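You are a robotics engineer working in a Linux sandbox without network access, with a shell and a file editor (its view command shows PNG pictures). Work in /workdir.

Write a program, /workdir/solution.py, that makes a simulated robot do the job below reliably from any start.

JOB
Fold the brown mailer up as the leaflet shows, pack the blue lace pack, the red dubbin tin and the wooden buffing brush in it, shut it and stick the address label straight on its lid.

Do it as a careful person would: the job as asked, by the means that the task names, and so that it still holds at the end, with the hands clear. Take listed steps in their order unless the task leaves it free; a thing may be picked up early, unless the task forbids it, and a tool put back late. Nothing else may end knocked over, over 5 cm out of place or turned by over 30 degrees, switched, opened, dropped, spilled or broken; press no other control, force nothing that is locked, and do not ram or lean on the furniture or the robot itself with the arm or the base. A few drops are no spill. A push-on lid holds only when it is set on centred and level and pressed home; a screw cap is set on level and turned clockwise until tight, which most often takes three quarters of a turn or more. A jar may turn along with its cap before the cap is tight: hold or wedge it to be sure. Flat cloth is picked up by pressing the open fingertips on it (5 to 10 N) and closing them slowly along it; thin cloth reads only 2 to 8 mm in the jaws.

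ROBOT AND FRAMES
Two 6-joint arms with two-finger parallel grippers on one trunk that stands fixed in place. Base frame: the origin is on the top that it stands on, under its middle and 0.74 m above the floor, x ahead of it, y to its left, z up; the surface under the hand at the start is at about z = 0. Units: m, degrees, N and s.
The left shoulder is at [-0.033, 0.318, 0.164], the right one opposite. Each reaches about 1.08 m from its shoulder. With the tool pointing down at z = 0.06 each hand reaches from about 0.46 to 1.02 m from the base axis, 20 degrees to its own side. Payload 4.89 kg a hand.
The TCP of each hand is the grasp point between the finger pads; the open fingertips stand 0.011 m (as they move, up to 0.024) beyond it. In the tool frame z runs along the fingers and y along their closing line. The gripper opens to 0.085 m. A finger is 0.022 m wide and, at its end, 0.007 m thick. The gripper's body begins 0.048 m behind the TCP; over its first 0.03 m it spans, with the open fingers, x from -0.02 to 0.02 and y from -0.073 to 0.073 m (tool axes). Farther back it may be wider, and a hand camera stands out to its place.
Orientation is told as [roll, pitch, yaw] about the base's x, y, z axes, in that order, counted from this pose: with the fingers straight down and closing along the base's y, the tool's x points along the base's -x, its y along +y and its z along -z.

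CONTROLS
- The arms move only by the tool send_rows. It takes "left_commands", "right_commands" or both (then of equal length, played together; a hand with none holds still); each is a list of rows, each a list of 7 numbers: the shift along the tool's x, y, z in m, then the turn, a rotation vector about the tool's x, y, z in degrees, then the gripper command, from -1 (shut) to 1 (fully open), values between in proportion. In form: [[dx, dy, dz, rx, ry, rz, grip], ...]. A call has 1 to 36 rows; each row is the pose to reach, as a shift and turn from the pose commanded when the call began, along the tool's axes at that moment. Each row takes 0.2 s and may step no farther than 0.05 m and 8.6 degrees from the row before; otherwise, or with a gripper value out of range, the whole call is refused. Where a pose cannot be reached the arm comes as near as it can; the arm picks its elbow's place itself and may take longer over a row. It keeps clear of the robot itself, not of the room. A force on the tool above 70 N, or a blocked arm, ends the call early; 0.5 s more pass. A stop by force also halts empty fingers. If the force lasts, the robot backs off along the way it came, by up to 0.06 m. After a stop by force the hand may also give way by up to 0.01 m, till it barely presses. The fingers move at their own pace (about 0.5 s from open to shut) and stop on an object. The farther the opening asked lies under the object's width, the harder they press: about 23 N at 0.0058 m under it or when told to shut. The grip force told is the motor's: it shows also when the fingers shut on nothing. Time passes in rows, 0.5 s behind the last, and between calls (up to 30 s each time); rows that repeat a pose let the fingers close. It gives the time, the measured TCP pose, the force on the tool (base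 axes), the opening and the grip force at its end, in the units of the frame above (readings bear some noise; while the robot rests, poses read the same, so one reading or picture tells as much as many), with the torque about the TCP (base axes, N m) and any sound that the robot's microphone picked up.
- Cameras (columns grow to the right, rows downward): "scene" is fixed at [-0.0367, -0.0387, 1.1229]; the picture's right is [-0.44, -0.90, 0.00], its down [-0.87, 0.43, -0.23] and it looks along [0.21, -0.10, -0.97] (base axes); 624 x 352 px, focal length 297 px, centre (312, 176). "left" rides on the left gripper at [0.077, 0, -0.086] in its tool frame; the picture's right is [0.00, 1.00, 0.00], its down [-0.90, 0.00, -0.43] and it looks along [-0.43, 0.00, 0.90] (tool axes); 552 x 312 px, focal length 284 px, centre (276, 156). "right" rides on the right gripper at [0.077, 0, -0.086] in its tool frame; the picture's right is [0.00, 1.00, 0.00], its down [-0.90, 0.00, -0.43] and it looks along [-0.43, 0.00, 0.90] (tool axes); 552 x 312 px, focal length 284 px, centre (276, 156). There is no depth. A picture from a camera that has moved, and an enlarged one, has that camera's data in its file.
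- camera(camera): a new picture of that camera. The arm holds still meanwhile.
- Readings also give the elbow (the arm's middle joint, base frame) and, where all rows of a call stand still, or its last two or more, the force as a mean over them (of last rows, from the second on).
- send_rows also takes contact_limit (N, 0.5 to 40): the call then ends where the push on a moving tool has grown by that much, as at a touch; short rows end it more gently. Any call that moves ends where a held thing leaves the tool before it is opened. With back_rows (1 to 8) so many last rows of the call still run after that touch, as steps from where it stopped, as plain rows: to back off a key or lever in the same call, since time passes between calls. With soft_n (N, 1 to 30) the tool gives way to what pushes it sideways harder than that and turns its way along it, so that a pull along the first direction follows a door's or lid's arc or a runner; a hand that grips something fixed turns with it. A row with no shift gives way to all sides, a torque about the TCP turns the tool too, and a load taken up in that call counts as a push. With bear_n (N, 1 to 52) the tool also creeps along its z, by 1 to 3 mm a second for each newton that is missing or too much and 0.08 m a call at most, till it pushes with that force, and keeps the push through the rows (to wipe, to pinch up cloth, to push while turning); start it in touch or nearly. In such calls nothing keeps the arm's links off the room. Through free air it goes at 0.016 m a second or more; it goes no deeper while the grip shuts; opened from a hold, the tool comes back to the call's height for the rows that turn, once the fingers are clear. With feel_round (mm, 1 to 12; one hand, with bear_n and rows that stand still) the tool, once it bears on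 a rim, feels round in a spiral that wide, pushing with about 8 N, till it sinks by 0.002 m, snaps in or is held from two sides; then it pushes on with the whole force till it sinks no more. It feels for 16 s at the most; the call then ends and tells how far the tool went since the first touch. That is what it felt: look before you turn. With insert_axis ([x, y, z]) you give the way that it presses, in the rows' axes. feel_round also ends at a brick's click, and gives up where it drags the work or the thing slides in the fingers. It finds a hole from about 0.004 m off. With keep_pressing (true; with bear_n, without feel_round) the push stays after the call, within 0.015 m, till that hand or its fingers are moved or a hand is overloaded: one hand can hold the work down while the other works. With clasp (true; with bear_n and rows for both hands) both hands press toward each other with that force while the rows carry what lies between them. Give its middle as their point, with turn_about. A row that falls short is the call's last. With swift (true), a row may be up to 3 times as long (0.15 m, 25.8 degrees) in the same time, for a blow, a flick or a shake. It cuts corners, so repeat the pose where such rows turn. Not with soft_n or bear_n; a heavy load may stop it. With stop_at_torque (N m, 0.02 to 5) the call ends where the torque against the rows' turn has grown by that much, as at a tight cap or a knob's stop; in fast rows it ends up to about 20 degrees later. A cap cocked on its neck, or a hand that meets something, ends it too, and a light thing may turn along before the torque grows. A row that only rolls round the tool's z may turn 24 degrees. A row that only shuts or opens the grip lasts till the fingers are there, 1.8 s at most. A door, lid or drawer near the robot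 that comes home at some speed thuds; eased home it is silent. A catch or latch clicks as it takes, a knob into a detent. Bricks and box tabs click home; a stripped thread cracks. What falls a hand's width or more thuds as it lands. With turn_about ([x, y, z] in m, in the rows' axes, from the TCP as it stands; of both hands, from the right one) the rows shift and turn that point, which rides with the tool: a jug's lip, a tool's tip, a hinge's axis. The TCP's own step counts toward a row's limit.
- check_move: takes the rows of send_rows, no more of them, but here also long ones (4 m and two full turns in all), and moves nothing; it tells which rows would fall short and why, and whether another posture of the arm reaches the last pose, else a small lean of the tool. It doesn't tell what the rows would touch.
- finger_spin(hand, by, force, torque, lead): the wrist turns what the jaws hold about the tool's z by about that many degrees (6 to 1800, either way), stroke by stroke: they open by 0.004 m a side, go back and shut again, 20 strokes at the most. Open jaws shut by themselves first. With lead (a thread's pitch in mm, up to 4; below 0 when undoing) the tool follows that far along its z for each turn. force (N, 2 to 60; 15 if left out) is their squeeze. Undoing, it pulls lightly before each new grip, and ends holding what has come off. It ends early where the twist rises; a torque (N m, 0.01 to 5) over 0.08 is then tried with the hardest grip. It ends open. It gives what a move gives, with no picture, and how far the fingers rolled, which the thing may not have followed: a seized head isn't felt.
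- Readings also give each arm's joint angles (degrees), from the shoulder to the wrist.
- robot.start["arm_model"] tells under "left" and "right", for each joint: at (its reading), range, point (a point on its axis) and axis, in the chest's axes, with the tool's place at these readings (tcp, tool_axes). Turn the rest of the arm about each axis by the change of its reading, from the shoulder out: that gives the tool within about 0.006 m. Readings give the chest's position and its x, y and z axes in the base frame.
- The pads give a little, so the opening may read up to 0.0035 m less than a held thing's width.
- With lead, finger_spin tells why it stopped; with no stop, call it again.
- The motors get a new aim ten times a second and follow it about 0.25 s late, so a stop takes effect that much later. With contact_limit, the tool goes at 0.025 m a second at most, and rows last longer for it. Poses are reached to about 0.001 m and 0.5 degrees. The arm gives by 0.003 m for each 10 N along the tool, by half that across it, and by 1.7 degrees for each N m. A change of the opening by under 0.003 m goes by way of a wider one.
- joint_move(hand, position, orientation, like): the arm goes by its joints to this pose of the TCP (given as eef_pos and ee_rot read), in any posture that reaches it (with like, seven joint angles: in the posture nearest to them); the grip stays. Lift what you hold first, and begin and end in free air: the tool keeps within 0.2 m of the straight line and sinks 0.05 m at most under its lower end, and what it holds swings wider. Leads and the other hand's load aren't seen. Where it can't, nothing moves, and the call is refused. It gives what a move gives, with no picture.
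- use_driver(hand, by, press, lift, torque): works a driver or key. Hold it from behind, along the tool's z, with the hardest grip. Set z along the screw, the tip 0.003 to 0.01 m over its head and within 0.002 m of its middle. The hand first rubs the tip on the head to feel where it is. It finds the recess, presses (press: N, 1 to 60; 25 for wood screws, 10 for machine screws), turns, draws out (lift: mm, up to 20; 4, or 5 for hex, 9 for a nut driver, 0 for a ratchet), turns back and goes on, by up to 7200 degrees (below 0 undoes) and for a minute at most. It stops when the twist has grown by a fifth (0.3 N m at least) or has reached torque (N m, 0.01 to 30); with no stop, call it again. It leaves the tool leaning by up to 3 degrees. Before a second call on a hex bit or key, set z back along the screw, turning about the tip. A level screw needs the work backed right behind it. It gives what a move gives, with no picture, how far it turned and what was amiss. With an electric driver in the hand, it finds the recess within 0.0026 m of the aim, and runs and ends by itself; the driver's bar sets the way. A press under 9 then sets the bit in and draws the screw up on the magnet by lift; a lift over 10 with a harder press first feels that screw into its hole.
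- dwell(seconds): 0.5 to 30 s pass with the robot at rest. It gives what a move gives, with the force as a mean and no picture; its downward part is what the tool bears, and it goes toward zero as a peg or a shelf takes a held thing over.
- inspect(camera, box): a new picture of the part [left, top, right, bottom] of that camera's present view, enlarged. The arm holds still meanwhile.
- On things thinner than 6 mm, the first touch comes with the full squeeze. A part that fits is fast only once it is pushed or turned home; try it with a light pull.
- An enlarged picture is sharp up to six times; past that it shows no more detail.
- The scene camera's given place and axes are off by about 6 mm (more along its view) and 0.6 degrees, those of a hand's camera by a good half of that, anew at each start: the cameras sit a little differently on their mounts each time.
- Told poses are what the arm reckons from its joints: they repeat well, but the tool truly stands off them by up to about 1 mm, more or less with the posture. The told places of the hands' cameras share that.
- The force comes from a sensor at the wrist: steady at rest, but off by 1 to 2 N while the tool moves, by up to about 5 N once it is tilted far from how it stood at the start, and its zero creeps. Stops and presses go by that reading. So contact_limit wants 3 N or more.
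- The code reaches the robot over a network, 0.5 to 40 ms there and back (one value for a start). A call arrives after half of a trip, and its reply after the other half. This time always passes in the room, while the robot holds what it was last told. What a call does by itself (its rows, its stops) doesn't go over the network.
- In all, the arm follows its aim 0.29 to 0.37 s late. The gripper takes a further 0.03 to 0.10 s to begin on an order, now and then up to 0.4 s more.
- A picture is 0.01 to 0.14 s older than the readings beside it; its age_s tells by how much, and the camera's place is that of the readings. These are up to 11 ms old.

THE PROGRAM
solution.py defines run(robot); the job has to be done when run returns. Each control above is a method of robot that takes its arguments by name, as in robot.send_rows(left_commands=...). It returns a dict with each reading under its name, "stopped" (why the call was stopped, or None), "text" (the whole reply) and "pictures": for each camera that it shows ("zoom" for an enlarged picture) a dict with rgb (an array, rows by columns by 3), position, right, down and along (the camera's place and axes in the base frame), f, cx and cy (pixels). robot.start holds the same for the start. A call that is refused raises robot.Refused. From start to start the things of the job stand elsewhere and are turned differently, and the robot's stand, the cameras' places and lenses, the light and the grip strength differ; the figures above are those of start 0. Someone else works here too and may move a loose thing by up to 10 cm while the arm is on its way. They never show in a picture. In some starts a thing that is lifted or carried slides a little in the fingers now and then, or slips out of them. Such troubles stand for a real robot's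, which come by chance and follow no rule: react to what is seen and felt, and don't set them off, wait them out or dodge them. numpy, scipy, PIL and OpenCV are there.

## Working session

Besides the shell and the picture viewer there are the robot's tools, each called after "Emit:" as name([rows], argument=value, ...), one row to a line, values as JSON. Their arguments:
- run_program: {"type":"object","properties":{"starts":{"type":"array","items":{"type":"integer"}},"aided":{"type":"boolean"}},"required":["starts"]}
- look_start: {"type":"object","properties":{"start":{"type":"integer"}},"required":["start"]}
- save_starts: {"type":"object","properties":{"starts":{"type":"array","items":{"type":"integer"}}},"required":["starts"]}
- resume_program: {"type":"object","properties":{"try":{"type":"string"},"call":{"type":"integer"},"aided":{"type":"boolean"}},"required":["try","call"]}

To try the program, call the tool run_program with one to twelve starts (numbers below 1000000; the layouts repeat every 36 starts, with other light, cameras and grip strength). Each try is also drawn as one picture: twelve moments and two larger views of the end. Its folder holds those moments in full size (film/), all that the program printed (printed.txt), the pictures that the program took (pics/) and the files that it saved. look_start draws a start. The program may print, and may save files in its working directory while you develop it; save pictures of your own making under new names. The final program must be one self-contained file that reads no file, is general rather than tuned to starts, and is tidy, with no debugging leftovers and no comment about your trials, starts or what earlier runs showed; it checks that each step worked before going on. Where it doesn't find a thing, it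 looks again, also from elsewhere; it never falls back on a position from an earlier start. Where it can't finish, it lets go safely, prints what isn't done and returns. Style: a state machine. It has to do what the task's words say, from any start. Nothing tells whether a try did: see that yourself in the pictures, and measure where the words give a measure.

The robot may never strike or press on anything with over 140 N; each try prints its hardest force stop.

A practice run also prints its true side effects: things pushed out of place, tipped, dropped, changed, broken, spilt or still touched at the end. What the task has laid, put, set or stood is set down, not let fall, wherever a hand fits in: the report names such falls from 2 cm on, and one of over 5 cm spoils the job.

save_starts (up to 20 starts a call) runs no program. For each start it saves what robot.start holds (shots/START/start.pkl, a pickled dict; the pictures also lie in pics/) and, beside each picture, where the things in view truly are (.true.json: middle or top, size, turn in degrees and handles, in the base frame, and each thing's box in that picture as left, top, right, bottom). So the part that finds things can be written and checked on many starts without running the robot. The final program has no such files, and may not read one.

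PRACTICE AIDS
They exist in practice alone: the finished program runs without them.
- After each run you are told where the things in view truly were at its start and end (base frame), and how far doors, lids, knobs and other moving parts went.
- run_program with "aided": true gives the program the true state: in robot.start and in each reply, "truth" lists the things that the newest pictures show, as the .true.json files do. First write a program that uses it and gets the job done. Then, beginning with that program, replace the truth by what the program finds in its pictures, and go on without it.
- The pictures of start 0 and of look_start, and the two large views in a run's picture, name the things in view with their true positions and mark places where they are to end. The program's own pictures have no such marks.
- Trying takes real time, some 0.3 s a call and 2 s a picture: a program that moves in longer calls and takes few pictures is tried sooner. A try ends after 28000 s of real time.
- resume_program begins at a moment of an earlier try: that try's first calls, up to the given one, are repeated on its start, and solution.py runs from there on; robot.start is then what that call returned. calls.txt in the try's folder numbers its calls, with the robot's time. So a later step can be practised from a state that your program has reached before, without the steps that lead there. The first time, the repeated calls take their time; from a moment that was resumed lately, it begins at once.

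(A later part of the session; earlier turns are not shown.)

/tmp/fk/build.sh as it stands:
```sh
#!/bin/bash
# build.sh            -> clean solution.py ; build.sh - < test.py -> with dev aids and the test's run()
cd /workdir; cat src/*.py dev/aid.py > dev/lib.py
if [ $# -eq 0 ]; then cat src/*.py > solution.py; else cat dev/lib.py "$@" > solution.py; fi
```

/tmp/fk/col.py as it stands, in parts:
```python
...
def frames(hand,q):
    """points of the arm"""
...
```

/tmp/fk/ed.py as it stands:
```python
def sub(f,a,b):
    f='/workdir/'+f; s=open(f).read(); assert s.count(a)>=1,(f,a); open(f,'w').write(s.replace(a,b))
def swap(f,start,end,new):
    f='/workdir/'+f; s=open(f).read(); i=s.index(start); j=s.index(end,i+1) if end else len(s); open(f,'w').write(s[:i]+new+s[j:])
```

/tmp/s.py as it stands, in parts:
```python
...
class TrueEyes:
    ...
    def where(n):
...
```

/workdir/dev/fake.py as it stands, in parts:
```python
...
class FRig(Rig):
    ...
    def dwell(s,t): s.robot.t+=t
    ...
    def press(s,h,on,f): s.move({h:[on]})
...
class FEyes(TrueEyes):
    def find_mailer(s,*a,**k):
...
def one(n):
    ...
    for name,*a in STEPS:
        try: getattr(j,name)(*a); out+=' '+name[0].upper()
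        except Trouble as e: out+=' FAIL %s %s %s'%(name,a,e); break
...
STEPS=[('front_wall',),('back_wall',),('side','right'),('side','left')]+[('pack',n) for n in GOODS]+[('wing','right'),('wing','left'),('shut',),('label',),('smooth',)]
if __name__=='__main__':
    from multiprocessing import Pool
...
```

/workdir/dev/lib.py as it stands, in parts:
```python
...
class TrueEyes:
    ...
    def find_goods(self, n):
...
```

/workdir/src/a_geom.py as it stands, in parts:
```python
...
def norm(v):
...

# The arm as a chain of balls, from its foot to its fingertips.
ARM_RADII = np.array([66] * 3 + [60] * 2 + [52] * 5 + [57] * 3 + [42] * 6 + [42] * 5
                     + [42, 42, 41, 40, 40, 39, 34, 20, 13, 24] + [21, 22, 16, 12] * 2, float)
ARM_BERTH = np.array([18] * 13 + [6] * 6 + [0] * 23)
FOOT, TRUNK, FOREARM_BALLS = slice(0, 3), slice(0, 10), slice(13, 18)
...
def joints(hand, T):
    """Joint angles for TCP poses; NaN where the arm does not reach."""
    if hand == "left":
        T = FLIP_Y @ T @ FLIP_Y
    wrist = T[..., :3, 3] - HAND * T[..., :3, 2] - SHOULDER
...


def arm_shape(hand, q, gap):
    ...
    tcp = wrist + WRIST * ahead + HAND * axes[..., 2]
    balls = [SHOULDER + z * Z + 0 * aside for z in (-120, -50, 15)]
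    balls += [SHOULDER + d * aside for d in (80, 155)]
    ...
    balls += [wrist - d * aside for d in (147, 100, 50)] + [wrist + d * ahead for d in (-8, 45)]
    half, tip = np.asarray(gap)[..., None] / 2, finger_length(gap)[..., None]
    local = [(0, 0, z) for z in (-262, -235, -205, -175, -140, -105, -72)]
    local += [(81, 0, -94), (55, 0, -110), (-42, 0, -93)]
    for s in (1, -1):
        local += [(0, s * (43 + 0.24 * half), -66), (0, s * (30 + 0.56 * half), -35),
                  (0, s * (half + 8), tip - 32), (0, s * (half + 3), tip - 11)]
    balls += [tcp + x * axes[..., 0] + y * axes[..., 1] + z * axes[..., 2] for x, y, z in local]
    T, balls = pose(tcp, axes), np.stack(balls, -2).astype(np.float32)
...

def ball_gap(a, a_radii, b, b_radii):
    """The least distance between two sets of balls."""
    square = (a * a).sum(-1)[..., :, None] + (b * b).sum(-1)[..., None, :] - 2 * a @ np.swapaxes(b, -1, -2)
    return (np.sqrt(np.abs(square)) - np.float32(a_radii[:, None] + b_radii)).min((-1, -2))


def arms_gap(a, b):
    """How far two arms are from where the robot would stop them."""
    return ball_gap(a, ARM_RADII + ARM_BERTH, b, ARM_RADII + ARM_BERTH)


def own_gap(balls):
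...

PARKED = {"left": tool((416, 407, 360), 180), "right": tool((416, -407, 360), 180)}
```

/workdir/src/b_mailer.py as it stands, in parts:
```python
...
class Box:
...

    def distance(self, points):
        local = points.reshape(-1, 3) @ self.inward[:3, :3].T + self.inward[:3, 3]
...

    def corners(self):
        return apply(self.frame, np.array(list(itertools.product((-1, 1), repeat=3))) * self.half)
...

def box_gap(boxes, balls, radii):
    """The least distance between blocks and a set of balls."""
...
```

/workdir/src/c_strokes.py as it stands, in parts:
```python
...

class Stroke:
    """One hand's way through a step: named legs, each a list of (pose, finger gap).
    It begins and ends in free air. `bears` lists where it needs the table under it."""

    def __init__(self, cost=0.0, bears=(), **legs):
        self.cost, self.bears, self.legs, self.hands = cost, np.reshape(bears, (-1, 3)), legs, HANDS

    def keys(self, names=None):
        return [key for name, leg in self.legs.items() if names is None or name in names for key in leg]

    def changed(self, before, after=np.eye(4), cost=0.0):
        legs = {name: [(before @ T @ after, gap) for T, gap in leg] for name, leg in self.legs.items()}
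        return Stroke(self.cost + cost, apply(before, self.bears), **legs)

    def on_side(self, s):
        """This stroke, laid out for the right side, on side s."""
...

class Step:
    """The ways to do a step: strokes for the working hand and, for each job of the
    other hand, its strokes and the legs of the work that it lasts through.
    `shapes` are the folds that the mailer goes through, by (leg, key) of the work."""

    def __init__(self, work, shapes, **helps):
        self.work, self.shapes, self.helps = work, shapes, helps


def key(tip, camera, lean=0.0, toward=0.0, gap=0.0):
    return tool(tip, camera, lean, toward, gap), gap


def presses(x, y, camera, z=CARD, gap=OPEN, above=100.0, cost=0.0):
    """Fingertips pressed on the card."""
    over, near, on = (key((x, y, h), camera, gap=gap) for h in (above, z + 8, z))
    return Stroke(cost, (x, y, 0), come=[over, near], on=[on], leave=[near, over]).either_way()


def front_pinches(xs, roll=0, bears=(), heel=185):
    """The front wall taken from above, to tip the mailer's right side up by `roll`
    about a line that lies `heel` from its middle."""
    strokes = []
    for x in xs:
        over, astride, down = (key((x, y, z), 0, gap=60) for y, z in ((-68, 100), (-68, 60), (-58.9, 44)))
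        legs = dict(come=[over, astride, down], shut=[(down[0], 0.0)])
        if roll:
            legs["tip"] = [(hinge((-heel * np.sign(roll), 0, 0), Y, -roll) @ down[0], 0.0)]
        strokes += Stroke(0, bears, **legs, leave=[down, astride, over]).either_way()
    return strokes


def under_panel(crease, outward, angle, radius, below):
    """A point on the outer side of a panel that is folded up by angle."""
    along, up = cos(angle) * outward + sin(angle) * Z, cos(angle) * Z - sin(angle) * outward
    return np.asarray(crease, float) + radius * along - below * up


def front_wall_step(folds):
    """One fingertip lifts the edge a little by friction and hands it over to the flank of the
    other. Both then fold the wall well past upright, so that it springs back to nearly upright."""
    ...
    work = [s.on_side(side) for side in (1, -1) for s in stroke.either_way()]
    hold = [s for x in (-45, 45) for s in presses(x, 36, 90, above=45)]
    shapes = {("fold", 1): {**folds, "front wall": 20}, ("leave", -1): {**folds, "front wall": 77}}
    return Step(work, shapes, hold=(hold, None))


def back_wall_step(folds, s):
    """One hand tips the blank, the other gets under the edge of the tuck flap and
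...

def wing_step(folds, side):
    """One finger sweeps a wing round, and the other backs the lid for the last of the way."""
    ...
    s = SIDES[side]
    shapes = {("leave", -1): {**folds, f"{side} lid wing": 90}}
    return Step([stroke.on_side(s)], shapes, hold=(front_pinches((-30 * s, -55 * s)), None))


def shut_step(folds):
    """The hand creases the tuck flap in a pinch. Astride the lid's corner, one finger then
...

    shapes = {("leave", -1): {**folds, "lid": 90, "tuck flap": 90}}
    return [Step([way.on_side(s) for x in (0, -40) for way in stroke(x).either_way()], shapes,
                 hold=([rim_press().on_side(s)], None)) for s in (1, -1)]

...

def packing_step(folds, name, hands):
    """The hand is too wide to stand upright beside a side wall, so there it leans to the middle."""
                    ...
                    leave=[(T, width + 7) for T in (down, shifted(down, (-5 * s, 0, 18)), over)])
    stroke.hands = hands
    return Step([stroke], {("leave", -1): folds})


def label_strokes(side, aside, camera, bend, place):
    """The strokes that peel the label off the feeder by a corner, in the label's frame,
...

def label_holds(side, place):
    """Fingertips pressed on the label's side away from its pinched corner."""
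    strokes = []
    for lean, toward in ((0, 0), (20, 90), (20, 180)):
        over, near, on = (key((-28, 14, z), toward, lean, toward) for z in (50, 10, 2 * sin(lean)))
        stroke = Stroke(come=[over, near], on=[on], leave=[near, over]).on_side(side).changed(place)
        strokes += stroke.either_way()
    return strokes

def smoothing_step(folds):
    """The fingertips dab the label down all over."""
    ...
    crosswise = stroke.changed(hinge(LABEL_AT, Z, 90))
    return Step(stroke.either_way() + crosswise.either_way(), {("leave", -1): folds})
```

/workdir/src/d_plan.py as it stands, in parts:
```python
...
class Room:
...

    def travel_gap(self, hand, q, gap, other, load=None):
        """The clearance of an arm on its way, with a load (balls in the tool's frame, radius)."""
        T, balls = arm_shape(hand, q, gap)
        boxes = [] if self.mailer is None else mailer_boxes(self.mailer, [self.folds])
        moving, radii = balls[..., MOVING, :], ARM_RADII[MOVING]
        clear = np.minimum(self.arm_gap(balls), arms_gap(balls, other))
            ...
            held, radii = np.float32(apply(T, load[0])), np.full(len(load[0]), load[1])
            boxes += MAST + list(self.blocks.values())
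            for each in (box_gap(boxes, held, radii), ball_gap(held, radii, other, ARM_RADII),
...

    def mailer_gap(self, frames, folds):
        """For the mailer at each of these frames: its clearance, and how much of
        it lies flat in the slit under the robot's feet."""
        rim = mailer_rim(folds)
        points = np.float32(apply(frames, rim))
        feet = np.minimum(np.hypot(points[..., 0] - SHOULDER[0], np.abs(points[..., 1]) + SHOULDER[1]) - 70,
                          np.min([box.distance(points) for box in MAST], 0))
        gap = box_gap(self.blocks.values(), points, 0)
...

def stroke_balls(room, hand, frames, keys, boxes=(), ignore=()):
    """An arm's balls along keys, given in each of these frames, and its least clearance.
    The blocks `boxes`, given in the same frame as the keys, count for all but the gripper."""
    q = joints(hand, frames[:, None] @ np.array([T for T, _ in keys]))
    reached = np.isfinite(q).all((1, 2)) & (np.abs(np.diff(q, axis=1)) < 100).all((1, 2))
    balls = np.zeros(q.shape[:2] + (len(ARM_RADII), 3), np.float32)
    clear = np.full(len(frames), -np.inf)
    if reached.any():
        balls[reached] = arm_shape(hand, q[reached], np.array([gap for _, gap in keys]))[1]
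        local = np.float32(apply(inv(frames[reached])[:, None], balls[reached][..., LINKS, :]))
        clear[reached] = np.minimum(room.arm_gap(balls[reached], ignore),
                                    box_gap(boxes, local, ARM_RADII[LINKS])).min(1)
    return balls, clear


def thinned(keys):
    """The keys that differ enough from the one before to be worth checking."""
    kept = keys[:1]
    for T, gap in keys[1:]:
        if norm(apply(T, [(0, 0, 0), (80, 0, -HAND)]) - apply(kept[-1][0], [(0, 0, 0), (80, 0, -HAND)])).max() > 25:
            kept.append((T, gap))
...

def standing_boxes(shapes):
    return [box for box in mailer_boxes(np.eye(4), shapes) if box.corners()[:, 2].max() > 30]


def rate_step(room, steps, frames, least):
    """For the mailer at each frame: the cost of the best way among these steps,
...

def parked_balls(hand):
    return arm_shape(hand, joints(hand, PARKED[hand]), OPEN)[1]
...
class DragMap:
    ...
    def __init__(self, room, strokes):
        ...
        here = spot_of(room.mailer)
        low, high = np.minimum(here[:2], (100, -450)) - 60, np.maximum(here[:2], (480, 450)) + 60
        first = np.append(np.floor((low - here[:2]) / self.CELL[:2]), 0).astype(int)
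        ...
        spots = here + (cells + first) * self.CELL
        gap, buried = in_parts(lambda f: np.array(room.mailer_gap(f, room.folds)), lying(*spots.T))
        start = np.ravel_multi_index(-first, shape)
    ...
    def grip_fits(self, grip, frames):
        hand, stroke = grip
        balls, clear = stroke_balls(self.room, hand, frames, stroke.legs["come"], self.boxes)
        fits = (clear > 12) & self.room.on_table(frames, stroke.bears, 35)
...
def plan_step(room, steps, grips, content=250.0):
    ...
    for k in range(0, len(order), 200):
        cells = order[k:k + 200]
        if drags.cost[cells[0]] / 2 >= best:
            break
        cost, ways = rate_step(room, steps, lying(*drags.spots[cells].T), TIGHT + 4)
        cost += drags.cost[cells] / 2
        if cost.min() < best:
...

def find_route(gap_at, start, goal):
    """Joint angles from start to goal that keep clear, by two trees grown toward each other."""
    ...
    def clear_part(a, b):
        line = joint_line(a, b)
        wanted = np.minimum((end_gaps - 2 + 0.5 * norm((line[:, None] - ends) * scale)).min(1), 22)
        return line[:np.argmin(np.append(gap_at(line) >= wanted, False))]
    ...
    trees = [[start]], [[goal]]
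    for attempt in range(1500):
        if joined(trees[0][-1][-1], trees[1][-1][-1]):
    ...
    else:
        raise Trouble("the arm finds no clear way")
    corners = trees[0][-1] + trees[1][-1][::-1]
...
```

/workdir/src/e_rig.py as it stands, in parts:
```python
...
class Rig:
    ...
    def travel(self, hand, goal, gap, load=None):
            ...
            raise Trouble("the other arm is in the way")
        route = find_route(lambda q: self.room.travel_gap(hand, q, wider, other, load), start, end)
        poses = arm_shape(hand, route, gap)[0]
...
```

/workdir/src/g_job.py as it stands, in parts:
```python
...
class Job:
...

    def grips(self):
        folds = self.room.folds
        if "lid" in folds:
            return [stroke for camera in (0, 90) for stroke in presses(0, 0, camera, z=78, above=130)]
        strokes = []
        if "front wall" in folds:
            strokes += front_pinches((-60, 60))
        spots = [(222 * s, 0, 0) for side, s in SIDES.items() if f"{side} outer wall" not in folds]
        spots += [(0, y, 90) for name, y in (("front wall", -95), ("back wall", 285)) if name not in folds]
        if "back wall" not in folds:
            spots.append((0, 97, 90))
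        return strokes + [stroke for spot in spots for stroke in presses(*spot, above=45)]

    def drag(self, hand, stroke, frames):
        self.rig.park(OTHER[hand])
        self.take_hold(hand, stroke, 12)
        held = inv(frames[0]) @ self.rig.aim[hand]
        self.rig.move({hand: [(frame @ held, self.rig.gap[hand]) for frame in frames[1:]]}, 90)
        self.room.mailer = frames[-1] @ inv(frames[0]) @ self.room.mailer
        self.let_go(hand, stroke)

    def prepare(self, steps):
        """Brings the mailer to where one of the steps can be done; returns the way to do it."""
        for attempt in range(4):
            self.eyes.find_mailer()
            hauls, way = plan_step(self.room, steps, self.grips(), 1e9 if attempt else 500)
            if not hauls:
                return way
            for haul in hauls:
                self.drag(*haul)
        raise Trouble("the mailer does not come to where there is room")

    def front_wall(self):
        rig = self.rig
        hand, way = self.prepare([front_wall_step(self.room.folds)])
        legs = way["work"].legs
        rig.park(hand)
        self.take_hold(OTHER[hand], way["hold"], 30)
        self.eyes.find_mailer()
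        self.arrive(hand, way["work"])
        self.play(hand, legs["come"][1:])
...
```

```bash
cd /workdir && cp -r src /tmp/src_2010 && python - <<'EOF'
import sys; sys.path.insert(0,'dev')
from ed import *
swap('src/a_geom.py','def ball_gap(','def arms_gap','''def ball_gap(a, a_radii, b, b_radii):
    """The least distance between two sets of balls."""
    gaps = a @ np.swapaxes(-2 * b, -1, -2)
    gaps += np.einsum("...i,...i", a, a)[..., :, None] + 1
    gaps += np.einsum("...i,...i", b, b)[..., None, :]
    np.sqrt(gaps, out=gaps)
    gaps -= np.float32(a_radii[:, None] + b_radii)
    return gaps.min((-1, -2))


''')
swap('src/a_geom.py','    balls = [SHOULDER + z * Z','    if hand == "left":\n        T, balls','''    half, tip = np.asarray(gap)[..., None] / 2, finger_length(gap)[..., None]
    x, y, z = np.moveaxis(axes, -1, 0)
    parts = dict(shoulder=SHOULDER, elbow=elbow, wrist=wrist, tcp=tcp, up=Z, aside=aside, upper=upper, fore=fore,
                 ahead=ahead, x=x, y=y, z=z, pad=half * y, tip=tip * z)
    weights = np.float32([[place.get(name, 0) for name in parts] for _, place in ARM])
    T, balls = pose(tcp, axes), weights @ np.stack(np.broadcast_arrays(*parts.values()), -2, dtype=np.float32)
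''')
swap('src/a_geom.py','# The arm as a chain','ARM_BERTH =','''# The arm as a chain of balls (radius, place), from its foot to its fingertips.
ARM = ([(66, dict(shoulder=1, up=d)) for d in (-120, -50, 15)]
       + [(60, dict(shoulder=1, aside=d)) for d in (80, 155)]
       + [(52, dict(shoulder=1, aside=138, upper=d)) for d in (75, 145, 215, 285, 355)]
       + [(57, dict(elbow=1, aside=d)) for d in (140, 80, 15)]
       + [(42, dict(elbow=1, fore=d)) for d in (60, 115, 170, 225, 280, 335)]
       + [(42, dict(wrist=1, aside=d)) for d in (-147, -100, -50)]
       + [(42, dict(wrist=1, ahead=d)) for d in (-8, 45)]
       + [(r, dict(tcp=1, x=x, z=z)) for r, x, z in
          ((42, 0, -262), (42, 0, -235), (41, 0, -205), (40, 0, -175), (40, 0, -140), (39, 0, -105), (34, 0, -72),
           (20, 81, -94), (13, 55, -110), (24, -42, -93))]
       + [ball for s in (1, -1) for ball in
          ((21, dict(tcp=1, y=43 * s, pad=0.24 * s, z=-66)), (22, dict(tcp=1, y=30 * s, pad=0.56 * s, z=-35)),
           (16, dict(tcp=1, y=8 * s, pad=s, tip=1, z=-32)), (12, dict(tcp=1, y=3 * s, pad=s, tip=1, z=-11)))])
ARM_RADII = np.float32([radius for radius, _ in ARM])
''')
sub('src/a_geom.py','PARKED = {"left": tool((416, 407, 360), 180), "right": tool((416, -407, 360), 180)}','PARKED = {"left": tool((385, 560, 360), 205), "right": tool((385, -560, 360), 155)}')
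swap('src/b_mailer.py','    def distance(self, points):','    def corners','')
swap('src/b_mailer.py','def box_gap(',None,'''def box_distance(boxes, points):
    """How far each point is from the nearest block."""
    columns = np.ascontiguousarray(points.reshape(-1, 3).T, np.float32)
    least = np.full(columns.shape[1], np.inf, np.float32)
    for box in boxes:
        local = box.inward[:3, :3] @ columns
        local += box.inward[:3, 3:]
        np.abs(local, out=local)
        local -= box.half[:, None]
        np.maximum(local, 0, out=local)
        local *= local
        np.minimum(least, local.sum(0), out=least)
    return np.sqrt(least).reshape(points.shape[:-1])


def box_gap(boxes, balls, radii):
    """The least distance between blocks and a set of balls."""
    return (box_distance(boxes, balls) - radii).min(-1)
''')
sub('src/d_plan.py','np.min([box.distance(points) for box in MAST], 0))','box_distance(MAST, points))')
swap('src/d_plan.py','def stroke_balls(','def thinned','''def stroke_balls(room, hand, frames, keys, boxes=(), ignore=()):
    """An arm's balls along keys, given in each of these frames, and its least clearance.
    The blocks `boxes`, given in the same frame as the keys, count for all but the gripper."""
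    balls = np.zeros((len(frames), len(keys), len(ARM), 3), np.float32)
    clear = np.full(len(frames), -np.inf)
    if not len(frames):
        return balls, clear
    q = joints(hand, frames[:, None] @ np.array([T for T, _ in keys]))
    reached = np.isfinite(q).all((1, 2)) & (np.abs(np.diff(q, axis=1)) < 100).all((1, 2))
    if reached.any():
        balls[reached] = shape = arm_shape(hand, q[reached], np.array([gap for _, gap in keys]))[1]
        local = apply(np.float32(inv(frames[reached]))[:, None], shape[..., LINKS, :])
        clear[reached] = np.minimum(room.arm_gap(shape, ignore), box_gap(boxes, local, ARM_RADII[LINKS])).min(1)
    return balls, clear


''')
swap('src/d_plan.py','def rate_step(','def parked_balls','''class Way:
    """A step with the hands chosen for it and their strokes."""

    def __init__(self, step, hand, work, helps):
        self.step, self.hand, self.helper, self.work, self.helps = step, hand, OTHER[hand], work, helps
        self.legs = work.legs


def rate_work(room, step, hand, work, frames, least):
    """The working arm's balls and its clearance, for the mailer at each frame."""
    balls, clear = stroke_balls(room, hand, frames, thinned(work.keys()), step.before)
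    for (leg, k), boxes in step.moments.items():
        fits = clear >= least
        clear[fits] = np.minimum(clear[fits], stroke_balls(room, hand, frames[fits], [work.legs[leg][k]], boxes)[1])
    fits = clear >= least
    if work.fetch:
        fetching = stroke_balls(room, hand, np.eye(4)[None], work.fetch.keys())[0]
        local = apply(inv(frames[fits])[:, None], fetching[..., WRIST_ON, :])
        clear[fits] = np.minimum(clear[fits], box_gap(step.before, local, ARM_RADII[WRIST_ON]).min(1))
    if not step.helps:
        clear[fits] = np.minimum(clear[fits], arms_gap(balls[fits], parked_balls(OTHER[hand])).min(1))
    return balls, clear


def rate_step(room, steps, frames, least, limit=np.inf):
    """For the mailer at each frame: the cost of the best way among these steps, and that way."""
    best, ways = np.zeros(len(frames)) + limit, [None] * len(frames)
    for step in steps:
        gaps, buried = zip(*(room.mailer_gap(frames, rim) for rim in step.rims))
        place_cost = step.cost + cramp(np.min(gaps, 0), least) / 2 + 1500 * np.max(buried, 0)
        for hand in HANDS:
            works = [work for work in step.work if hand in work.hands]
            index = np.flatnonzero((place_cost < best) & bool(works))
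            floor, holds = place_cost[index], {}
            for job, (strokes, during) in step.helps.items():
                holds[job] = [stroke_balls(room, OTHER[hand], frames[index], thinned(stroke.keys()[:-2]),
                                           step.before if during else step.boxes) for stroke in strokes]
                for stroke, (_, clear) in zip(strokes, holds[job]):
                    clear[~room.on_table(frames[index], stroke.bears, 20)] = -np.inf
                floor = floor + cramp(np.max([clear for _, clear in holds[job]], 0), least)
            for work in works:
                rows = np.flatnonzero((floor + work.cost < best[index]) & room.on_table(frames[index], work.bears, 8))
                if not len(rows):
                    continue
                balls, clear = rate_work(room, step, hand, work, frames[index[rows]], least)
                cost, picks = place_cost[index[rows]] + work.cost + cramp(clear, least), {}
                for job, (strokes, during) in step.helps.items():
                    alive = np.flatnonzero(cost < best[index[rows]])
                    near = stroke_balls(room, hand, frames[index[rows[alive]]], thinned(work.keys(during)))[0] \\
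                        if during else balls[alive]
                    costs = np.full((len(strokes), len(rows)), np.inf)
                    for k, (held, clear) in enumerate(holds[job]):
                        held, clear = held[rows[alive]], clear[rows[alive]]
                        fits = cramp(clear, least) + strokes[k].cost < costs[:, alive].min(0)
                        for moment in (-1, 0) if during else (-1,):
                            clear[fits] = np.minimum(clear[fits], arms_gap(near[fits], held[fits, moment, None]).min(1))
                            fits &= clear >= least
                        costs[k, alive[fits]] = cramp(clear[fits], least) + strokes[k].cost
                    cost, picks[job] = cost + costs.min(0), [strokes[k] for k in costs.argmin(0)]
                for k in np.flatnonzero(cost < best[index[rows]]):
                    best[index[rows[k]]] = cost[k]
                    ways[index[rows[k]]] = Way(step, hand, work, {job: picks[job][k] for job in picks})
    return np.where([way is None for way in ways], np.inf, best), ways


def rate_fetch(room, hand, stroke, ignore):
    """The cost of a stroke, given in the base frame, on a thing that stays where it is."""
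    balls, clear = stroke_balls(room, hand, np.eye(4)[None], stroke.keys(), ignore=ignore)
    return float(cramp(min(clear[0], arms_gap(balls, parked_balls(OTHER[hand])).min()), TIGHT)) + stroke.cost


''')
sub('src/d_plan.py','''def standing_boxes(shapes):
    return [box for box in mailer_boxes(np.eye(4), shapes) if box.corners()[:, 2].max() > 30]


''','')
sub('src/b_mailer.py','def box_distance(','''def standing_boxes(shapes):
    return [box for box in mailer_boxes(np.eye(4), shapes) if box.corners()[:, 2].max() > 30]


def box_distance(''')
sub('src/d_plan.py','''    def mailer_gap(self, frames, folds):''','''    def mailer_gap(self, frames, rim):''')
sub('src/d_plan.py','''        rim = mailer_rim(folds)
''','')
sub('src/d_plan.py','''        gap, buried = in_parts(lambda f: np.array(room.mailer_gap(f, room.folds)), lying(*spots.T))''','''        rim = mailer_rim(room.folds)
        gap, buried = in_parts(lambda f: np.array(room.mailer_gap(f, rim)), lying(*spots.T))''')
sub('src/d_plan.py','np.maximum(here[:2], (480, 450)) + 60','np.maximum(here[:2], (room.table[1] - 80, 450)) + 60')
sub('src/d_plan.py','stroke.legs["come"], self.boxes)','stroke.legs["come"][-1:], self.boxes)')
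sub('src/d_plan.py','''        cost, ways = rate_step(room, steps, lying(*drags.spots[cells].T), TIGHT + 4)
''','''        cost, ways = rate_step(room, steps, lying(*drags.spots[cells].T), TIGHT + 4, best - drags.cost[cells] / 2)
''')
sub('src/d_plan.py','''200):
        cells = order[k:k + 200]''','''500):
        cells = order[k:k + 500]''')
sub('src/d_plan.py','.max() > 25:','.max() > 35:')
sub('src/d_plan.py','def find_route(gap_at, start, goal):','def find_route(gap_at, start, goal, berth):')
sub('src/d_plan.py','''(end_gaps - 2 + 0.5 * norm((line[:, None] - ends) * scale)).min(1), 22)''','''(end_gaps - 2 + berth / 44 * norm((line[:, None] - ends) * scale)).min(1), berth)''')
sub('src/d_plan.py','range(1500)','range(500)')
sub('src/d_plan.py','''        raise Trouble("the arm finds no clear way")''','''        if berth < 10:
            raise Trouble("the arm finds no clear way")
        return find_route(gap_at, start, goal, berth / 2)''')
sub('src/d_plan.py','''    def travel_gap(self, hand, q, gap, other, load=None):''','''    def travel_gap(self, hand, q, gap, other, boxes, load=None):''')
sub('src/d_plan.py','''        boxes = [] if self.mailer is None else mailer_boxes(self.mailer, [self.folds])
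''','')
sub('src/d_plan.py','boxes += MAST + list','boxes = boxes + MAST + list')
sub('src/e_rig.py','''        route = find_route(lambda q: self.room.travel_gap(hand, q, wider, other, load), start, end)''','''        boxes = [] if self.room.mailer is None else mailer_boxes(self.room.mailer, [self.room.folds])
        route = find_route(lambda q: self.room.travel_gap(hand, q, wider, other, boxes, load), start, end, 22)''')

swap('src/c_strokes.py','class Stroke:','    def keys(','''class Stroke:
    """One hand's way through a step: named legs, each a list of (pose, finger gap).
    It begins and ends in free air. `bears` lists where it needs the table under it, and
    `fetch` is a stroke in the base frame by which the hand first gets what it brings."""

    def __init__(self, cost=0.0, bears=(), **legs):
        self.cost, self.bears, self.legs = cost, np.reshape(bears, (-1, 3)), legs
        self.hands, self.fetch = HANDS, None

    def after(self, fetch, hand, cost):
        stroke = self.changed(np.eye(4), cost=cost)
        stroke.hands, stroke.fetch = (hand,), fetch
        return stroke

''')
swap('src/c_strokes.py','class Step:','def under_panel','''class Step:
    """The ways to do a step: strokes for the working hand and, for each job of the
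    other hand, its strokes and the legs of the work that it lasts through (None for all).
    `changes` are the folds that the mailer goes through, by (leg, key) of the work."""

    def __init__(self, folds, work, changes, cost=0.0, **helps):
        self.work, self.cost, self.helps = work, cost, helps
        shapes = {moment: {**folds, **change} for moment, change in changes.items()}
        self.result = list(changes.values())[-1]
        self.before, self.boxes = standing_boxes([folds]), standing_boxes(shapes.values())
        self.moments = {moment: standing_boxes([shape]) for moment, shape in shapes.items()}
        self.rims = [mailer_rim(shape) for shape in shapes.values()]


END = ("leave", -1)


def key(tip, camera, lean=0.0, toward=0.0, gap=0.0):
    return tool(tip, camera, lean, toward, gap), gap


def presses(x, y, camera, z=CARD, above=45.0, lean=0.0, toward=0.0, gap=OPEN):
    """Fingertips pressed on the card."""
    over, near, on = (key((x, y, z + h + 11 * sin(lean)), camera, lean, toward, gap) for h in (above, 8, 0))
    return Stroke(2 * lean, (x, y, 0), come=[over, near], on=[on], leave=[near, over]).either_way()


def front_pinches(places, roll=0, bears=(), heel=185):
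    """The front wall taken from above at these (x, lean along it), to tip the mailer's
    right side up by `roll` about a line that lies `heel` from its middle."""
    strokes = []
    for x, lean in places:
        over, astride, down = (key((x, y, z), 0, lean, 0, 60) for y, z in ((-68, 100), (-68, 60), (-58.9, 44)))
        legs = dict(come=[over, astride, down], shut=[(down[0], 0.0)])
        if roll:
            legs["tip"] = [(hinge((-heel * np.sign(roll), 0, 0), Y, -roll) @ down[0], 0.0)]
        strokes += Stroke(2 * abs(lean), bears, **legs, leave=[astride, over]).either_way()
    return strokes


''')
sub('src/c_strokes.py','''    hold = [s for x in (-45, 45) for s in presses(x, 36, 90, above=45)]
    shapes = {("fold", 1): {**folds, "front wall": 20}, ("leave", -1): {**folds, "front wall": 77}}
    return Step(work, shapes, hold=(hold, None))''','''    hold = [s for x in (-45, 45) for lean in (0, 18) for s in presses(x, 36, 90, lean=lean, toward=90)]
    return [Step(folds, work, {("fold", 1): {"front wall": 20}, END: {"front wall": 80}}, hold=(hold, None))]''')
sub('src/c_strokes.py','def front_wall_step(','def front_wall_steps(')
swap('src/c_strokes.py','def back_wall_step(','def wing_step','''def behind_lid(toward, x, angle, radius):
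    """The shut fingers, leaning toward a heading, with their flank against the outer side of
    the back wall or of what is in line with it."""
    late = min(angle / 60, 1)
    toward, lean = toward + late * (max(toward, 60) - toward), max(40 - angle / 3, 15)
    corner = under_panel((x + late * (40 - x), 58.9, 1.5), Y, angle, radius, 1.5)
    return key(corner + 11 * (cos(lean) * heading(toward) - sin(lean) * Z), toward + 180, lean, toward)


LID_EDGE = ((90, 50, 246), (45, 70, 243), (0, 72, 226))  # heading, x and radius of a finger under it


def lid_lifting_steps(folds):
    """One hand tips the blank, and the other gets under the tuck flap. With the floor held
    down, it then swings the lid and the back wall up as far as the holding hand lets it."""
    work = []
    for toward, x, radius in LID_EDGE:
        under, gap = behind_lid(toward, x, 4, radius)
        work += Stroke(
            come=[(shifted(under, d * heading(toward) + h * Z), gap) for d, h in ((32, 30), (30, 0), (0, 0))],
            rest=[behind_lid(toward, x, 5, radius)],
            lift=[behind_lid(toward, x, a, min(radius, 246 - a / 6)) for a in (15, 30, 45, 60, 75, 88, 100)],
            leave=[behind_lid(toward, x, a, r) for a, r in ((80, 235), (60, 238), (42, 240), (24, 243), (26, 300))],
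        ).either_way()
    floor = [presses(x, -15, 270, above=100, lean=12, toward=270)[0] for x in (-40, 40)]
    changes = {moment: {"back wall": a} for moment, a in
               ((("lift", 0), 15), (("lift", 3), 60), (("lift", 6), 96), (END, 40))}
    return [Step(folds, [w.on_side(s) for w in work], changes, floor=(floor, ("rest", "lift", "leave")),
                 tip=(front_pinches([(-45, 0), (45, 0), (-45 * s, -20 * s)], 11 * s,
                                    [(-150 * s, 205, 0), (-200 * s, 0, 0)]), ("come", "rest")))
            for s in (1, -1)]


def back_wall_steps(folds):
    """With a side flap held down, the back wall is swung well past upright."""
    work = []
    for toward, x, radius in LID_EDGE:
        def at(*places):
            return [behind_lid(toward, x, *place) for place in places]

        low = max(folds["back wall"] - 18, 6)
        work += Stroke(
            come=at((low, 300), (low, radius)),
            fold=at(*[(a, min(radius, 232)) for a in (42, 60, 78, 95) if a > low],
                    (112, 225), (124, 195), (132, 140), (136, 66), (147, 64), (160, 62)),
            leave=at((134, 68), (128, 140), (120, 200), (108, 235), (90, 245), (74, 250), (72, 295)),
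        ).either_way()
    hold = [presses(x, y, 0, lean=lean, gap=60)[0].on_side(s) for s in (1, -1)
            for x, y, lean in ((222, 0, 0), (200, 0, 25), (150, -10, 45))]
    changes = {moment: {"back wall": a} for moment, a in ((("fold", -6), 110), (("fold", -1), 140), (END, 81))}
    return [Step(folds, [w.on_side(s) for w in work for s in (1, -1)], changes, hold=(hold, None))]


def side_steps(folds, side):
    """One hand holds the front wall upright. The other sweeps both ears round with a leaning
    finger, stands the back wall up by its wing, gets under the side flap, raises it, rolls the
    inner wall over with one finger and squeezes it home against the outer wall.
    Where there is no room for all of it, the ears are done by themselves."""
    def leaning(x, y, z, toward=0):
        return key((x, y, z), toward - 90, 48, toward)

    def ear(end):
        def at(angle, radius, toward):
            half_finger = 11 * abs(cos(angle + toward)) + 5 * abs(sin(angle + toward))
            x, y, _ = (100, 59, 0) + radius * heading(-angle) + (1.5 + half_finger) * heading(90 - angle)
            return leaning(x, end * y, 18, end * toward)

        return [leaning(195, end * 115, 40, end * 15), leaning(146, end * 112, 18, end * 15),
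                at(0, 46, 15), at(20, 43, 12), at(45, 36, 5), at(70, 34, 0), at(95, 34, -5), at(120, 34, -15),
                at(145, 36, -25), at(165, 38, -30), at(180, 38, -30), at(180, 38, -30), at(180, 38, -30),
                at(140, 36, -22), at(100, 34, -8), at(60, 36, 0), leaning(185, 0, 40)]

    def raising(angle, radius, lean):
        return key(under_panel((103.3, -10, 1.5), X, angle, radius, 8), 270, lean, 0)

    def rolling(angle, outer):
        x, z = 96.6 - 48 * sin(angle) + 1.5 * cos(angle), 78.5 + 48 * cos(angle) + 1.5 * sin(angle)
        return key(((x + outer) / 2, -6, z), 270, gap=outer - x)

    s, second = SIDES[side], f"{OTHER[side]} inner wall" in folds
    ears = dict(come=[leaning(205, -115, 60, -15)], ears=ear(-1) + ear(1))
    wall = dict(
        stand=[leaning(*place) for place in ((205, 135, 120), (143, 135, 136), (143, 60, 140), (200, 55, 135))
               if not second],
        beside=[leaning(295, -10, 70), leaning(288, -10, 10)],
        under=[leaning(243, -10, 10), raising(14, 140, 45)],
        lift=[raising(a, 143 - a / 5, 55 - a / 2) for a in (28, 42, 56, 70, 84, 96)],
        roll=[rolling(25, 105), rolling(50, 112), rolling(75, 112), rolling(95, 109)]
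        + [rolling(a, 106) for a in (115, 135, 150, 162)] + [key((100, -6, 35), 270, gap=12.5)],
        sink=[key((100, -6, 14), 270, gap=12.5)],
        leave=[key((100, -6, z), 270, gap=35) for z in (14, 110)])
    turned = {f"{side} {name}": 90 for name in SIDE_PANELS[:2]}
    changes = {("lift", k): {**turned, f"{side} outer wall": a} for k, a in ((0, 20), (2, 56), (5, 90))}
    changes[END] = {f"{side} {name}": 90 for name in SIDE_PANELS}
    places = [(-40 * s, 0), (-65 * s, 0), (-45 * s, -20 * s)]
    tip = front_pinches(places, 9 * s, [(-95 * s, 0, 0)], 105) if second else front_pinches(places, 7 * s, [(-200 * s, 0, 0)])
    if all(name in folds for name in turned):
        stroke = Stroke(bears=(90, 0, 0), come=[leaning(230, 20, 100)], **wall)
        return [Step(folds, [stroke.on_side(s)], changes, hold=(tip, None))]
    return [Step(folds, [Stroke(bears=(90, 0, 0), **ears, **wall).on_side(s)], changes, hold=(tip, None)),
            Step(folds, [Stroke(**ears, leave=[leaning(215, 0, 70)]).on_side(s)], {END: turned}, 400,
                 hold=(front_pinches(places), None))]


''')
sub('src/c_strokes.py','def wing_step(','def wing_steps(')
sub('src/c_strokes.py','''    shapes = {("leave", -1): {**folds, f"{side} lid wing": 90}}
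    return Step([stroke.on_side(s)], shapes, hold=(front_pinches((-30 * s, -55 * s)), None))''','''    hold = front_pinches([(-30 * s, 0), (-55 * s, 0), (-45 * s, -20 * s)])
    return [Step(folds, [stroke.on_side(s)], {END: {f"{side} lid wing": 90}}, hold=(hold, None))]''')
sub('src/c_strokes.py','def shut_step(','def shutting_steps(')
sub('src/c_strokes.py','''    shapes = {("leave", -1): {**folds, "lid": 90, "tuck flap": 90}}
    return [Step([way.on_side(s) for x in (0, -40) for way in stroke(x).either_way()], shapes,
                 hold=''','''    work = [way for x in (0, -40) for way in stroke(x).either_way()]
    return [Step(folds, [way.on_side(s) for way in work], {END: {"lid": 90, "tuck flap": 90}},
                 hold=''')
sub('src/c_strokes.py','def packing_step(folds, name, hands):','def packing_steps(folds, name, fetches):')
sub('src/c_strokes.py','''    stroke.hands = hands
    return Step([stroke], {("leave", -1): folds})''','''    return [Step(folds, [stroke.after(*fetch) for fetch in fetches], {END: {}})]''')
sub('src/c_strokes.py','def smoothing_step(','def smoothing_steps(')
sub('src/c_strokes.py','return Step(stroke.either_way() + crosswise.either_way(), {("leave", -1): folds})','return [Step(folds, stroke.either_way() + crosswise.either_way(), {END: {}})]')
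swap('src/c_strokes.py','def label_holds(','def smoothing_steps','''def label_holds(side, place):
    """Fingertips pressed on the label's side away from its pinched corner."""
    return [stroke.on_side(side).changed(place) for lean, toward in ((0, 0), (20, 90), (20, 180))
            for stroke in presses(-28, 14, toward, 0, 50, lean, toward, 0.0)]


''')
swap('src/g_job.py','    def grips(self):',None,'''    def grips(self):
        folds = self.room.folds
        if "lid" in folds:
            return [stroke for camera in (0, 90) for stroke in presses(0, 0, camera, z=78)]
        strokes = front_pinches([(-60, 0), (60, 0)]) if "front wall" in folds else []
        spots = [(222 * s, 0, 0) for side, s in SIDES.items() if f"{side} outer wall" not in folds]
        spots += [(0, y, 90) for name, y in (("front wall", -95), ("back wall", 97), ("back wall", 285))
                  if name not in folds]
        return strokes + [stroke for spot in spots for stroke in presses(*spot)]

    def drag(self, hand, stroke, frames):
        self.rig.park(OTHER[hand])
        self.take_hold(hand, stroke, 12)
        held = inv(frames[0]) @ self.rig.aim[hand]
        self.rig.move({hand: [(frame @ held, self.rig.gap[hand]) for frame in frames[1:]]}, 90)
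        self.room.mailer = frames[-1] @ inv(frames[0]) @ self.room.mailer
        self.let_go(hand, stroke)

    def prepare(self, steps):
        """Brings the mailer to where one of the steps can be done; returns the way to do it."""
        for attempt in range(4):
            self.eyes.find_mailer()
            hauls, way = plan_step(self.room, steps, self.grips(), 1e9 if attempt else 400)
            if not hauls:
                return way
            for haul in hauls:
                self.drag(*haul)
        raise Trouble("the mailer does not come to where there is room")

    def begin(self, steps, job="hold", force=25.0):
        way = self.prepare(steps)
        self.rig.park(way.hand)
        self.take_hold(way.helper, way.helps[job], force)
        self.eyes.find_mailer()
        self.arrive(way.hand, way.work)
        return way

    def end(self, way, job="hold"):
        self.room.folds.update(way.step.result)
        self.rig.park(way.hand)
        self.let_go(way.helper, way.helps[job])

    def front_wall(self):
        rig, way = self.rig, self.begin(front_wall_steps(self.room.folds), force=30)
        hand, legs = way.hand, way.legs
        self.play(hand, legs["come"][1:])
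        on = self.placed(legs["on"])[0]
        rig.press(hand, on, 5)
        level = (rig.at(hand)[2, 3] - on[0][2, 3]) * Z
        for name, speed in (("lift", 12), ("fold", 50), ("leave", 100)):
            rig.move({hand: [(shifted(T, level), gap) for T, gap in self.placed(legs[name])]}, speed)
            if name == "fold":
                rig.dwell(4)
        self.end(way)

    def lift_lid(self):
        way = self.begin(lid_lifting_steps(self.room.folds), "tip")
        hand, helper, legs, tip = way.hand, way.helper, way.legs, way.helps["tip"]
        self.play(helper, tip.legs["tip"], 30)
        self.play(hand, legs["come"][1:] + legs["rest"])
        self.play(helper, tip.legs["shut"], 30)
        self.let_go(helper, tip)
        self.take_hold(helper, way.helps["floor"])
        self.play(hand, legs["lift"], 125)
        self.rig.dwell(2)
        self.play(hand, legs["leave"], 150)
        self.end(way, "floor")

    def back_wall(self):
        way = self.begin(back_wall_steps(self.room.folds))
        self.play(way.hand, way.legs["come"][1:] + way.legs["fold"], 120)
        self.rig.dwell(4)
        self.play(way.hand, way.legs["leave"], 150)
        self.end(way)

    def side(self):
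        folds = self.room.folds
        way = self.begin([step for side in SIDES if f"{side} inner wall" not in folds for step in side_steps(folds, side)])
        hand, helper, legs, hold = way.hand, way.helper, way.legs, way.helps["hold"]
        if "ears" in legs:
            self.play(hand, legs["ears"], 125)
        if "roll" in legs:
            self.play(hand, legs["stand"] + legs["beside"], 130)
            self.play(helper, hold.legs["tip"], 30)
            self.play(hand, legs["under"], 125)
            self.play(helper, hold.legs["shut"], 30)
            self.play(hand, legs["lift"], 125)
            self.play(hand, legs["roll"], 40, settle=2)
            self.play(hand, legs["sink"], 40)
            self.latch(hand, way.work)
        else:
            self.play(hand, legs["leave"], 150)
        self.end(way)

    def latch(self, hand, stroke):
        """The fingers bring the tabs over their slots, and the palm presses them home."""
        rig = self.rig
        rig.heard = ""
        astride = self.placed(stroke.legs["leave"])[0][0]
        for gap in (8.0, 7.0, 6.0):
            rig.fingers(hand, gap)
            rig.nudge(hand, -22 * Z, 20, settle=6)
            rig.move({hand: [(rig.at(hand), gap)]})
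            rig.fingers(hand, 14)
            rig.move({hand: [(astride, 14)]})
            if "click" in rig.heard:
                break
        rig.fingers(hand, 35)
        self.play(hand, stroke.legs["leave"], 150)
        if "click" not in rig.heard:
            raise Trouble("the tabs did not click")

    def wing(self):
        folds = self.room.folds
        way = self.begin([step for side in SIDES if f"{side} lid wing" not in folds for step in wing_steps(folds, side)])
        self.play(way.hand, way.legs["fold"], 70)
        self.rig.dwell(4)
        self.play(way.hand, way.legs["leave"], 100)
        self.end(way)

    def shut(self):
        rig, way = self.rig, self.begin(shutting_steps(self.room.folds))
        hand, legs = way.hand, way.legs
        self.play(hand, legs["take"], 120)
        rig.fingers(hand, 0)
        self.play(hand, legs["crease"], 40)
        rig.dwell(2)
        self.play(hand, legs["ease"], 60)
        rig.fingers(hand, 30)
        for name, speed in (("over", 120), ("guide", 45), ("close", 40)):
            self.play(hand, legs[name], speed)
        rig.dwell(4)
        self.play(hand, legs["leave"], 100)
        self.end(way)

    def pack(self, name):
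        rig, room = self.rig, self.room
        place = self.eyes.find_goods(name)
        picks = [stroke.changed(place) for stroke in goods_picks(name)]
        fetches = [min(((pick, hand, rate_fetch(room, hand, pick, ("board",))) for pick in picks),
                       key=lambda fetch: fetch[2]) for hand in HANDS]
        way = self.prepare(packing_steps(room.folds, name, fetches))
        hand, legs, pick = way.hand, way.legs, way.work.fetch.legs
        rig.park(way.helper)
        rig.travel(hand, *pick["come"][0])
        rig.move({hand: pick["come"][1:]}, 80)
        rig.fingers(hand, 0)
        rig.move({hand: pick["lift"]}, 80)
        width, length, height = GOODS[name]
        load = apply(inv(goods_grip(name)), [(0, y, height / 2) for y in np.linspace(-1, 1, 3) * (length - width) / 2]), 28
        self.arrive(hand, way.work, load)
        self.play(hand, legs["come"][1:], 70)
        self.play(hand, legs["down"], 25, contact_limit=8)
        rig.fingers(hand, width + 7)
        self.play(hand, legs["leave"][1:], 80)

    def label(self):
        rig, room = self.rig, self.room
        place = self.eyes.find_label()
        steps = []
        for side in (1, -1):
            options = []
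            for hand, aside, camera in itertools.product(HANDS, (0, 30, -25, 60), (90, -90)):
                peels = [label_peel(aside, camera, bend).on_side(side).changed(place) for bend in (12, 35)]
                options += [(rate_fetch(room, hand, peel, ("label", "feeder")), hand, peel, aside, camera) for peel in peels]
            options = sorted(options, key=lambda option: option[0])[:6]
            for turn in (0, 180):
                goal = lying(*LABEL_AT[:2], turn, LABEL_AT[2])
                lays = [label_lay(aside, camera).on_side(side).changed(goal).after(peel, hand, cost)
                        for cost, hand, peel, aside, camera in options]
                steps.append(Step(room.folds, lays, {END: {}}, 4 * turn, hold=(label_holds(side, goal), ("free", "leave"))))
        way = self.prepare(steps)
        hand, helper, legs, peel = way.hand, way.helper, way.legs, way.work.fetch.legs
        rig.park(helper)
        rig.travel(hand, *peel["come"][0])
        rig.move({hand: peel["come"][1:]}, 60)
        rig.fingers(hand, 0)
        rig.move({hand: peel["peel"]}, 30)
        rig.move({hand: peel["leave"]}, 80)
        load = apply(inv(peel["come"][-1][0]) @ place, [(x, y, -10) for x in (-25, 25) for y in (-22, 22)]), 38
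        self.arrive(hand, way.work, load)
        self.play(hand, legs["lay"], 45, settle=2)
        self.take_hold(helper, way.helps["hold"], 15)
        self.play(hand, legs["free"], 15)
        self.play(hand, legs["leave"], 25)
        self.end(way)

    def smooth(self):
        rig, way = self.rig, self.prepare(smoothing_steps(self.room.folds))
        rig.park(way.helper)
        self.arrive(way.hand, way.work)
        for T, gap in self.placed(way.legs["dabs"]):
            rig.move({way.hand: [(shifted(T, 14 * Z), gap)]}, 60, settle=2)
            rig.press(way.hand, (T, gap), 12)
            rig.move({way.hand: [(shifted(T, 14 * Z), gap)]})
        self.play(way.hand, way.legs["leave"])
''')
swap('src/c_strokes.py','def label_strokes(','def label_holds','''def label_pinch(aside, camera, bend, rolls=(0, 0, 0), up=0.0):
    """A pinch on the label's free right corner, in the label's frame, with that corner
    bent up and each third of the label's width rolled up."""
    toward = 270 + aside
    T = hinge((0, -LABEL[1] / 6, 0), X, -bend) @ tool((38, -31 - abs(aside) / 12, 0), toward + camera, 90, toward)
    for x, roll in zip(LABEL[0] * np.array([1, -1, -3]) / 6, -np.diff(rolls, append=0)):
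        T = hinge((x, 0, 0), Y, -roll) @ T
    return shifted(T, up * Z), 0.0


def label_peel(aside, camera, bend):
    """The label holds fast when pulled flat, so it is peeled off the feeder from one side."""
    pinch, out = label_pinch(aside, camera, bend)[0], heading(270 + aside)
    return Stroke(
        3 * abs(aside) + 2 * bend,
        come=[(shifted(pinch, shift), 40.0) for shift in (45 * out + 15 * Z, 28 * out, 0 * out)],
        peel=[label_pinch(aside, camera, bend + 3, rolls) for rolls in ((18, 0, 0), (18, 20, 0), (18, 30, 30))],
        leave=[label_pinch(aside, camera, bend + 3, (10, 30, 30), 85)])


def label_lay(aside, camera):
    """The label is let down flat but for its pinched corner; then the finger is peeled off the glue."""
    steep = 50 + abs(aside) / 4
    laid, opening = label_pinch(aside, camera, steep)[0], np.array([0, sin(steep), cos(steep)])
    return Stroke(
        come=[label_pinch(aside, camera, 35, up=100)],
        lay=[label_pinch(aside, camera, 35, up=12), (laid, 0.0)],
        free=[(shifted(laid, opening * gap / 2), gap) for gap in (0.0, 24.0)],
        leave=[(shifted(laid, shift), 24.0) for shift in (12 * opening - (0, 20, -2), (0, -18, 50))])


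''')
swap('dev/fake.py','STEPS=','if __name__',"""STEPS=[('front_wall',),('lift_lid',),('back_wall',)]+[('side',)]*4+[('pack',n) for n in GOODS]+[('wing',),('wing',),('shut',),('label',),('smooth',)]
""")
sub('dev/fake.py',"        try: getattr(j,name)(*a); out+=' '+name[0].upper()","        if name=='side' and all(s+' inner wall' in j.room.folds for s in SIDES): continue\n        try: getattr(j,name)(*a); out+=' '+name[:2].upper()")
sub('dev/layouts.py','BOARD={','BOARD={0:(150,-680,90),24:(130,-740,60),')
EOF
dev/build.sh; cd dev; export OMP_NUM_THREADS=1 OPENBLAS_NUM_THREADS=1; time python fake.py 1 3 10 21 6 12
```

```text
1: FAIL front_wall [] the other arm is in the way sim 2 cpu 0
3: r>[334,270,92] FR l>[334,430,164] LI FAIL back_wall [] there is no room for the hands sim 98 cpu 7
10: r>[250,-185,82] FR r>[310,-165,94] FAIL lift_lid [] the arm finds no clear way sim 109 cpu 15
21: r>[16,-171,-66] FAIL front_wall [] the arm finds no clear way sim 25 cpu 7
6: r>[289,-260,71] FR r>[349,-240,71] FAIL lift_lid [] the arm finds no clear way sim 103 cpu 14
12: l>[333,490,-178] FR r>[353,450,158] LI FAIL back_wall [] there is no room for the hands sim 99 cpu 4
real	0m28.585s
user	0m46.977s
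sys	0m0.559s
```

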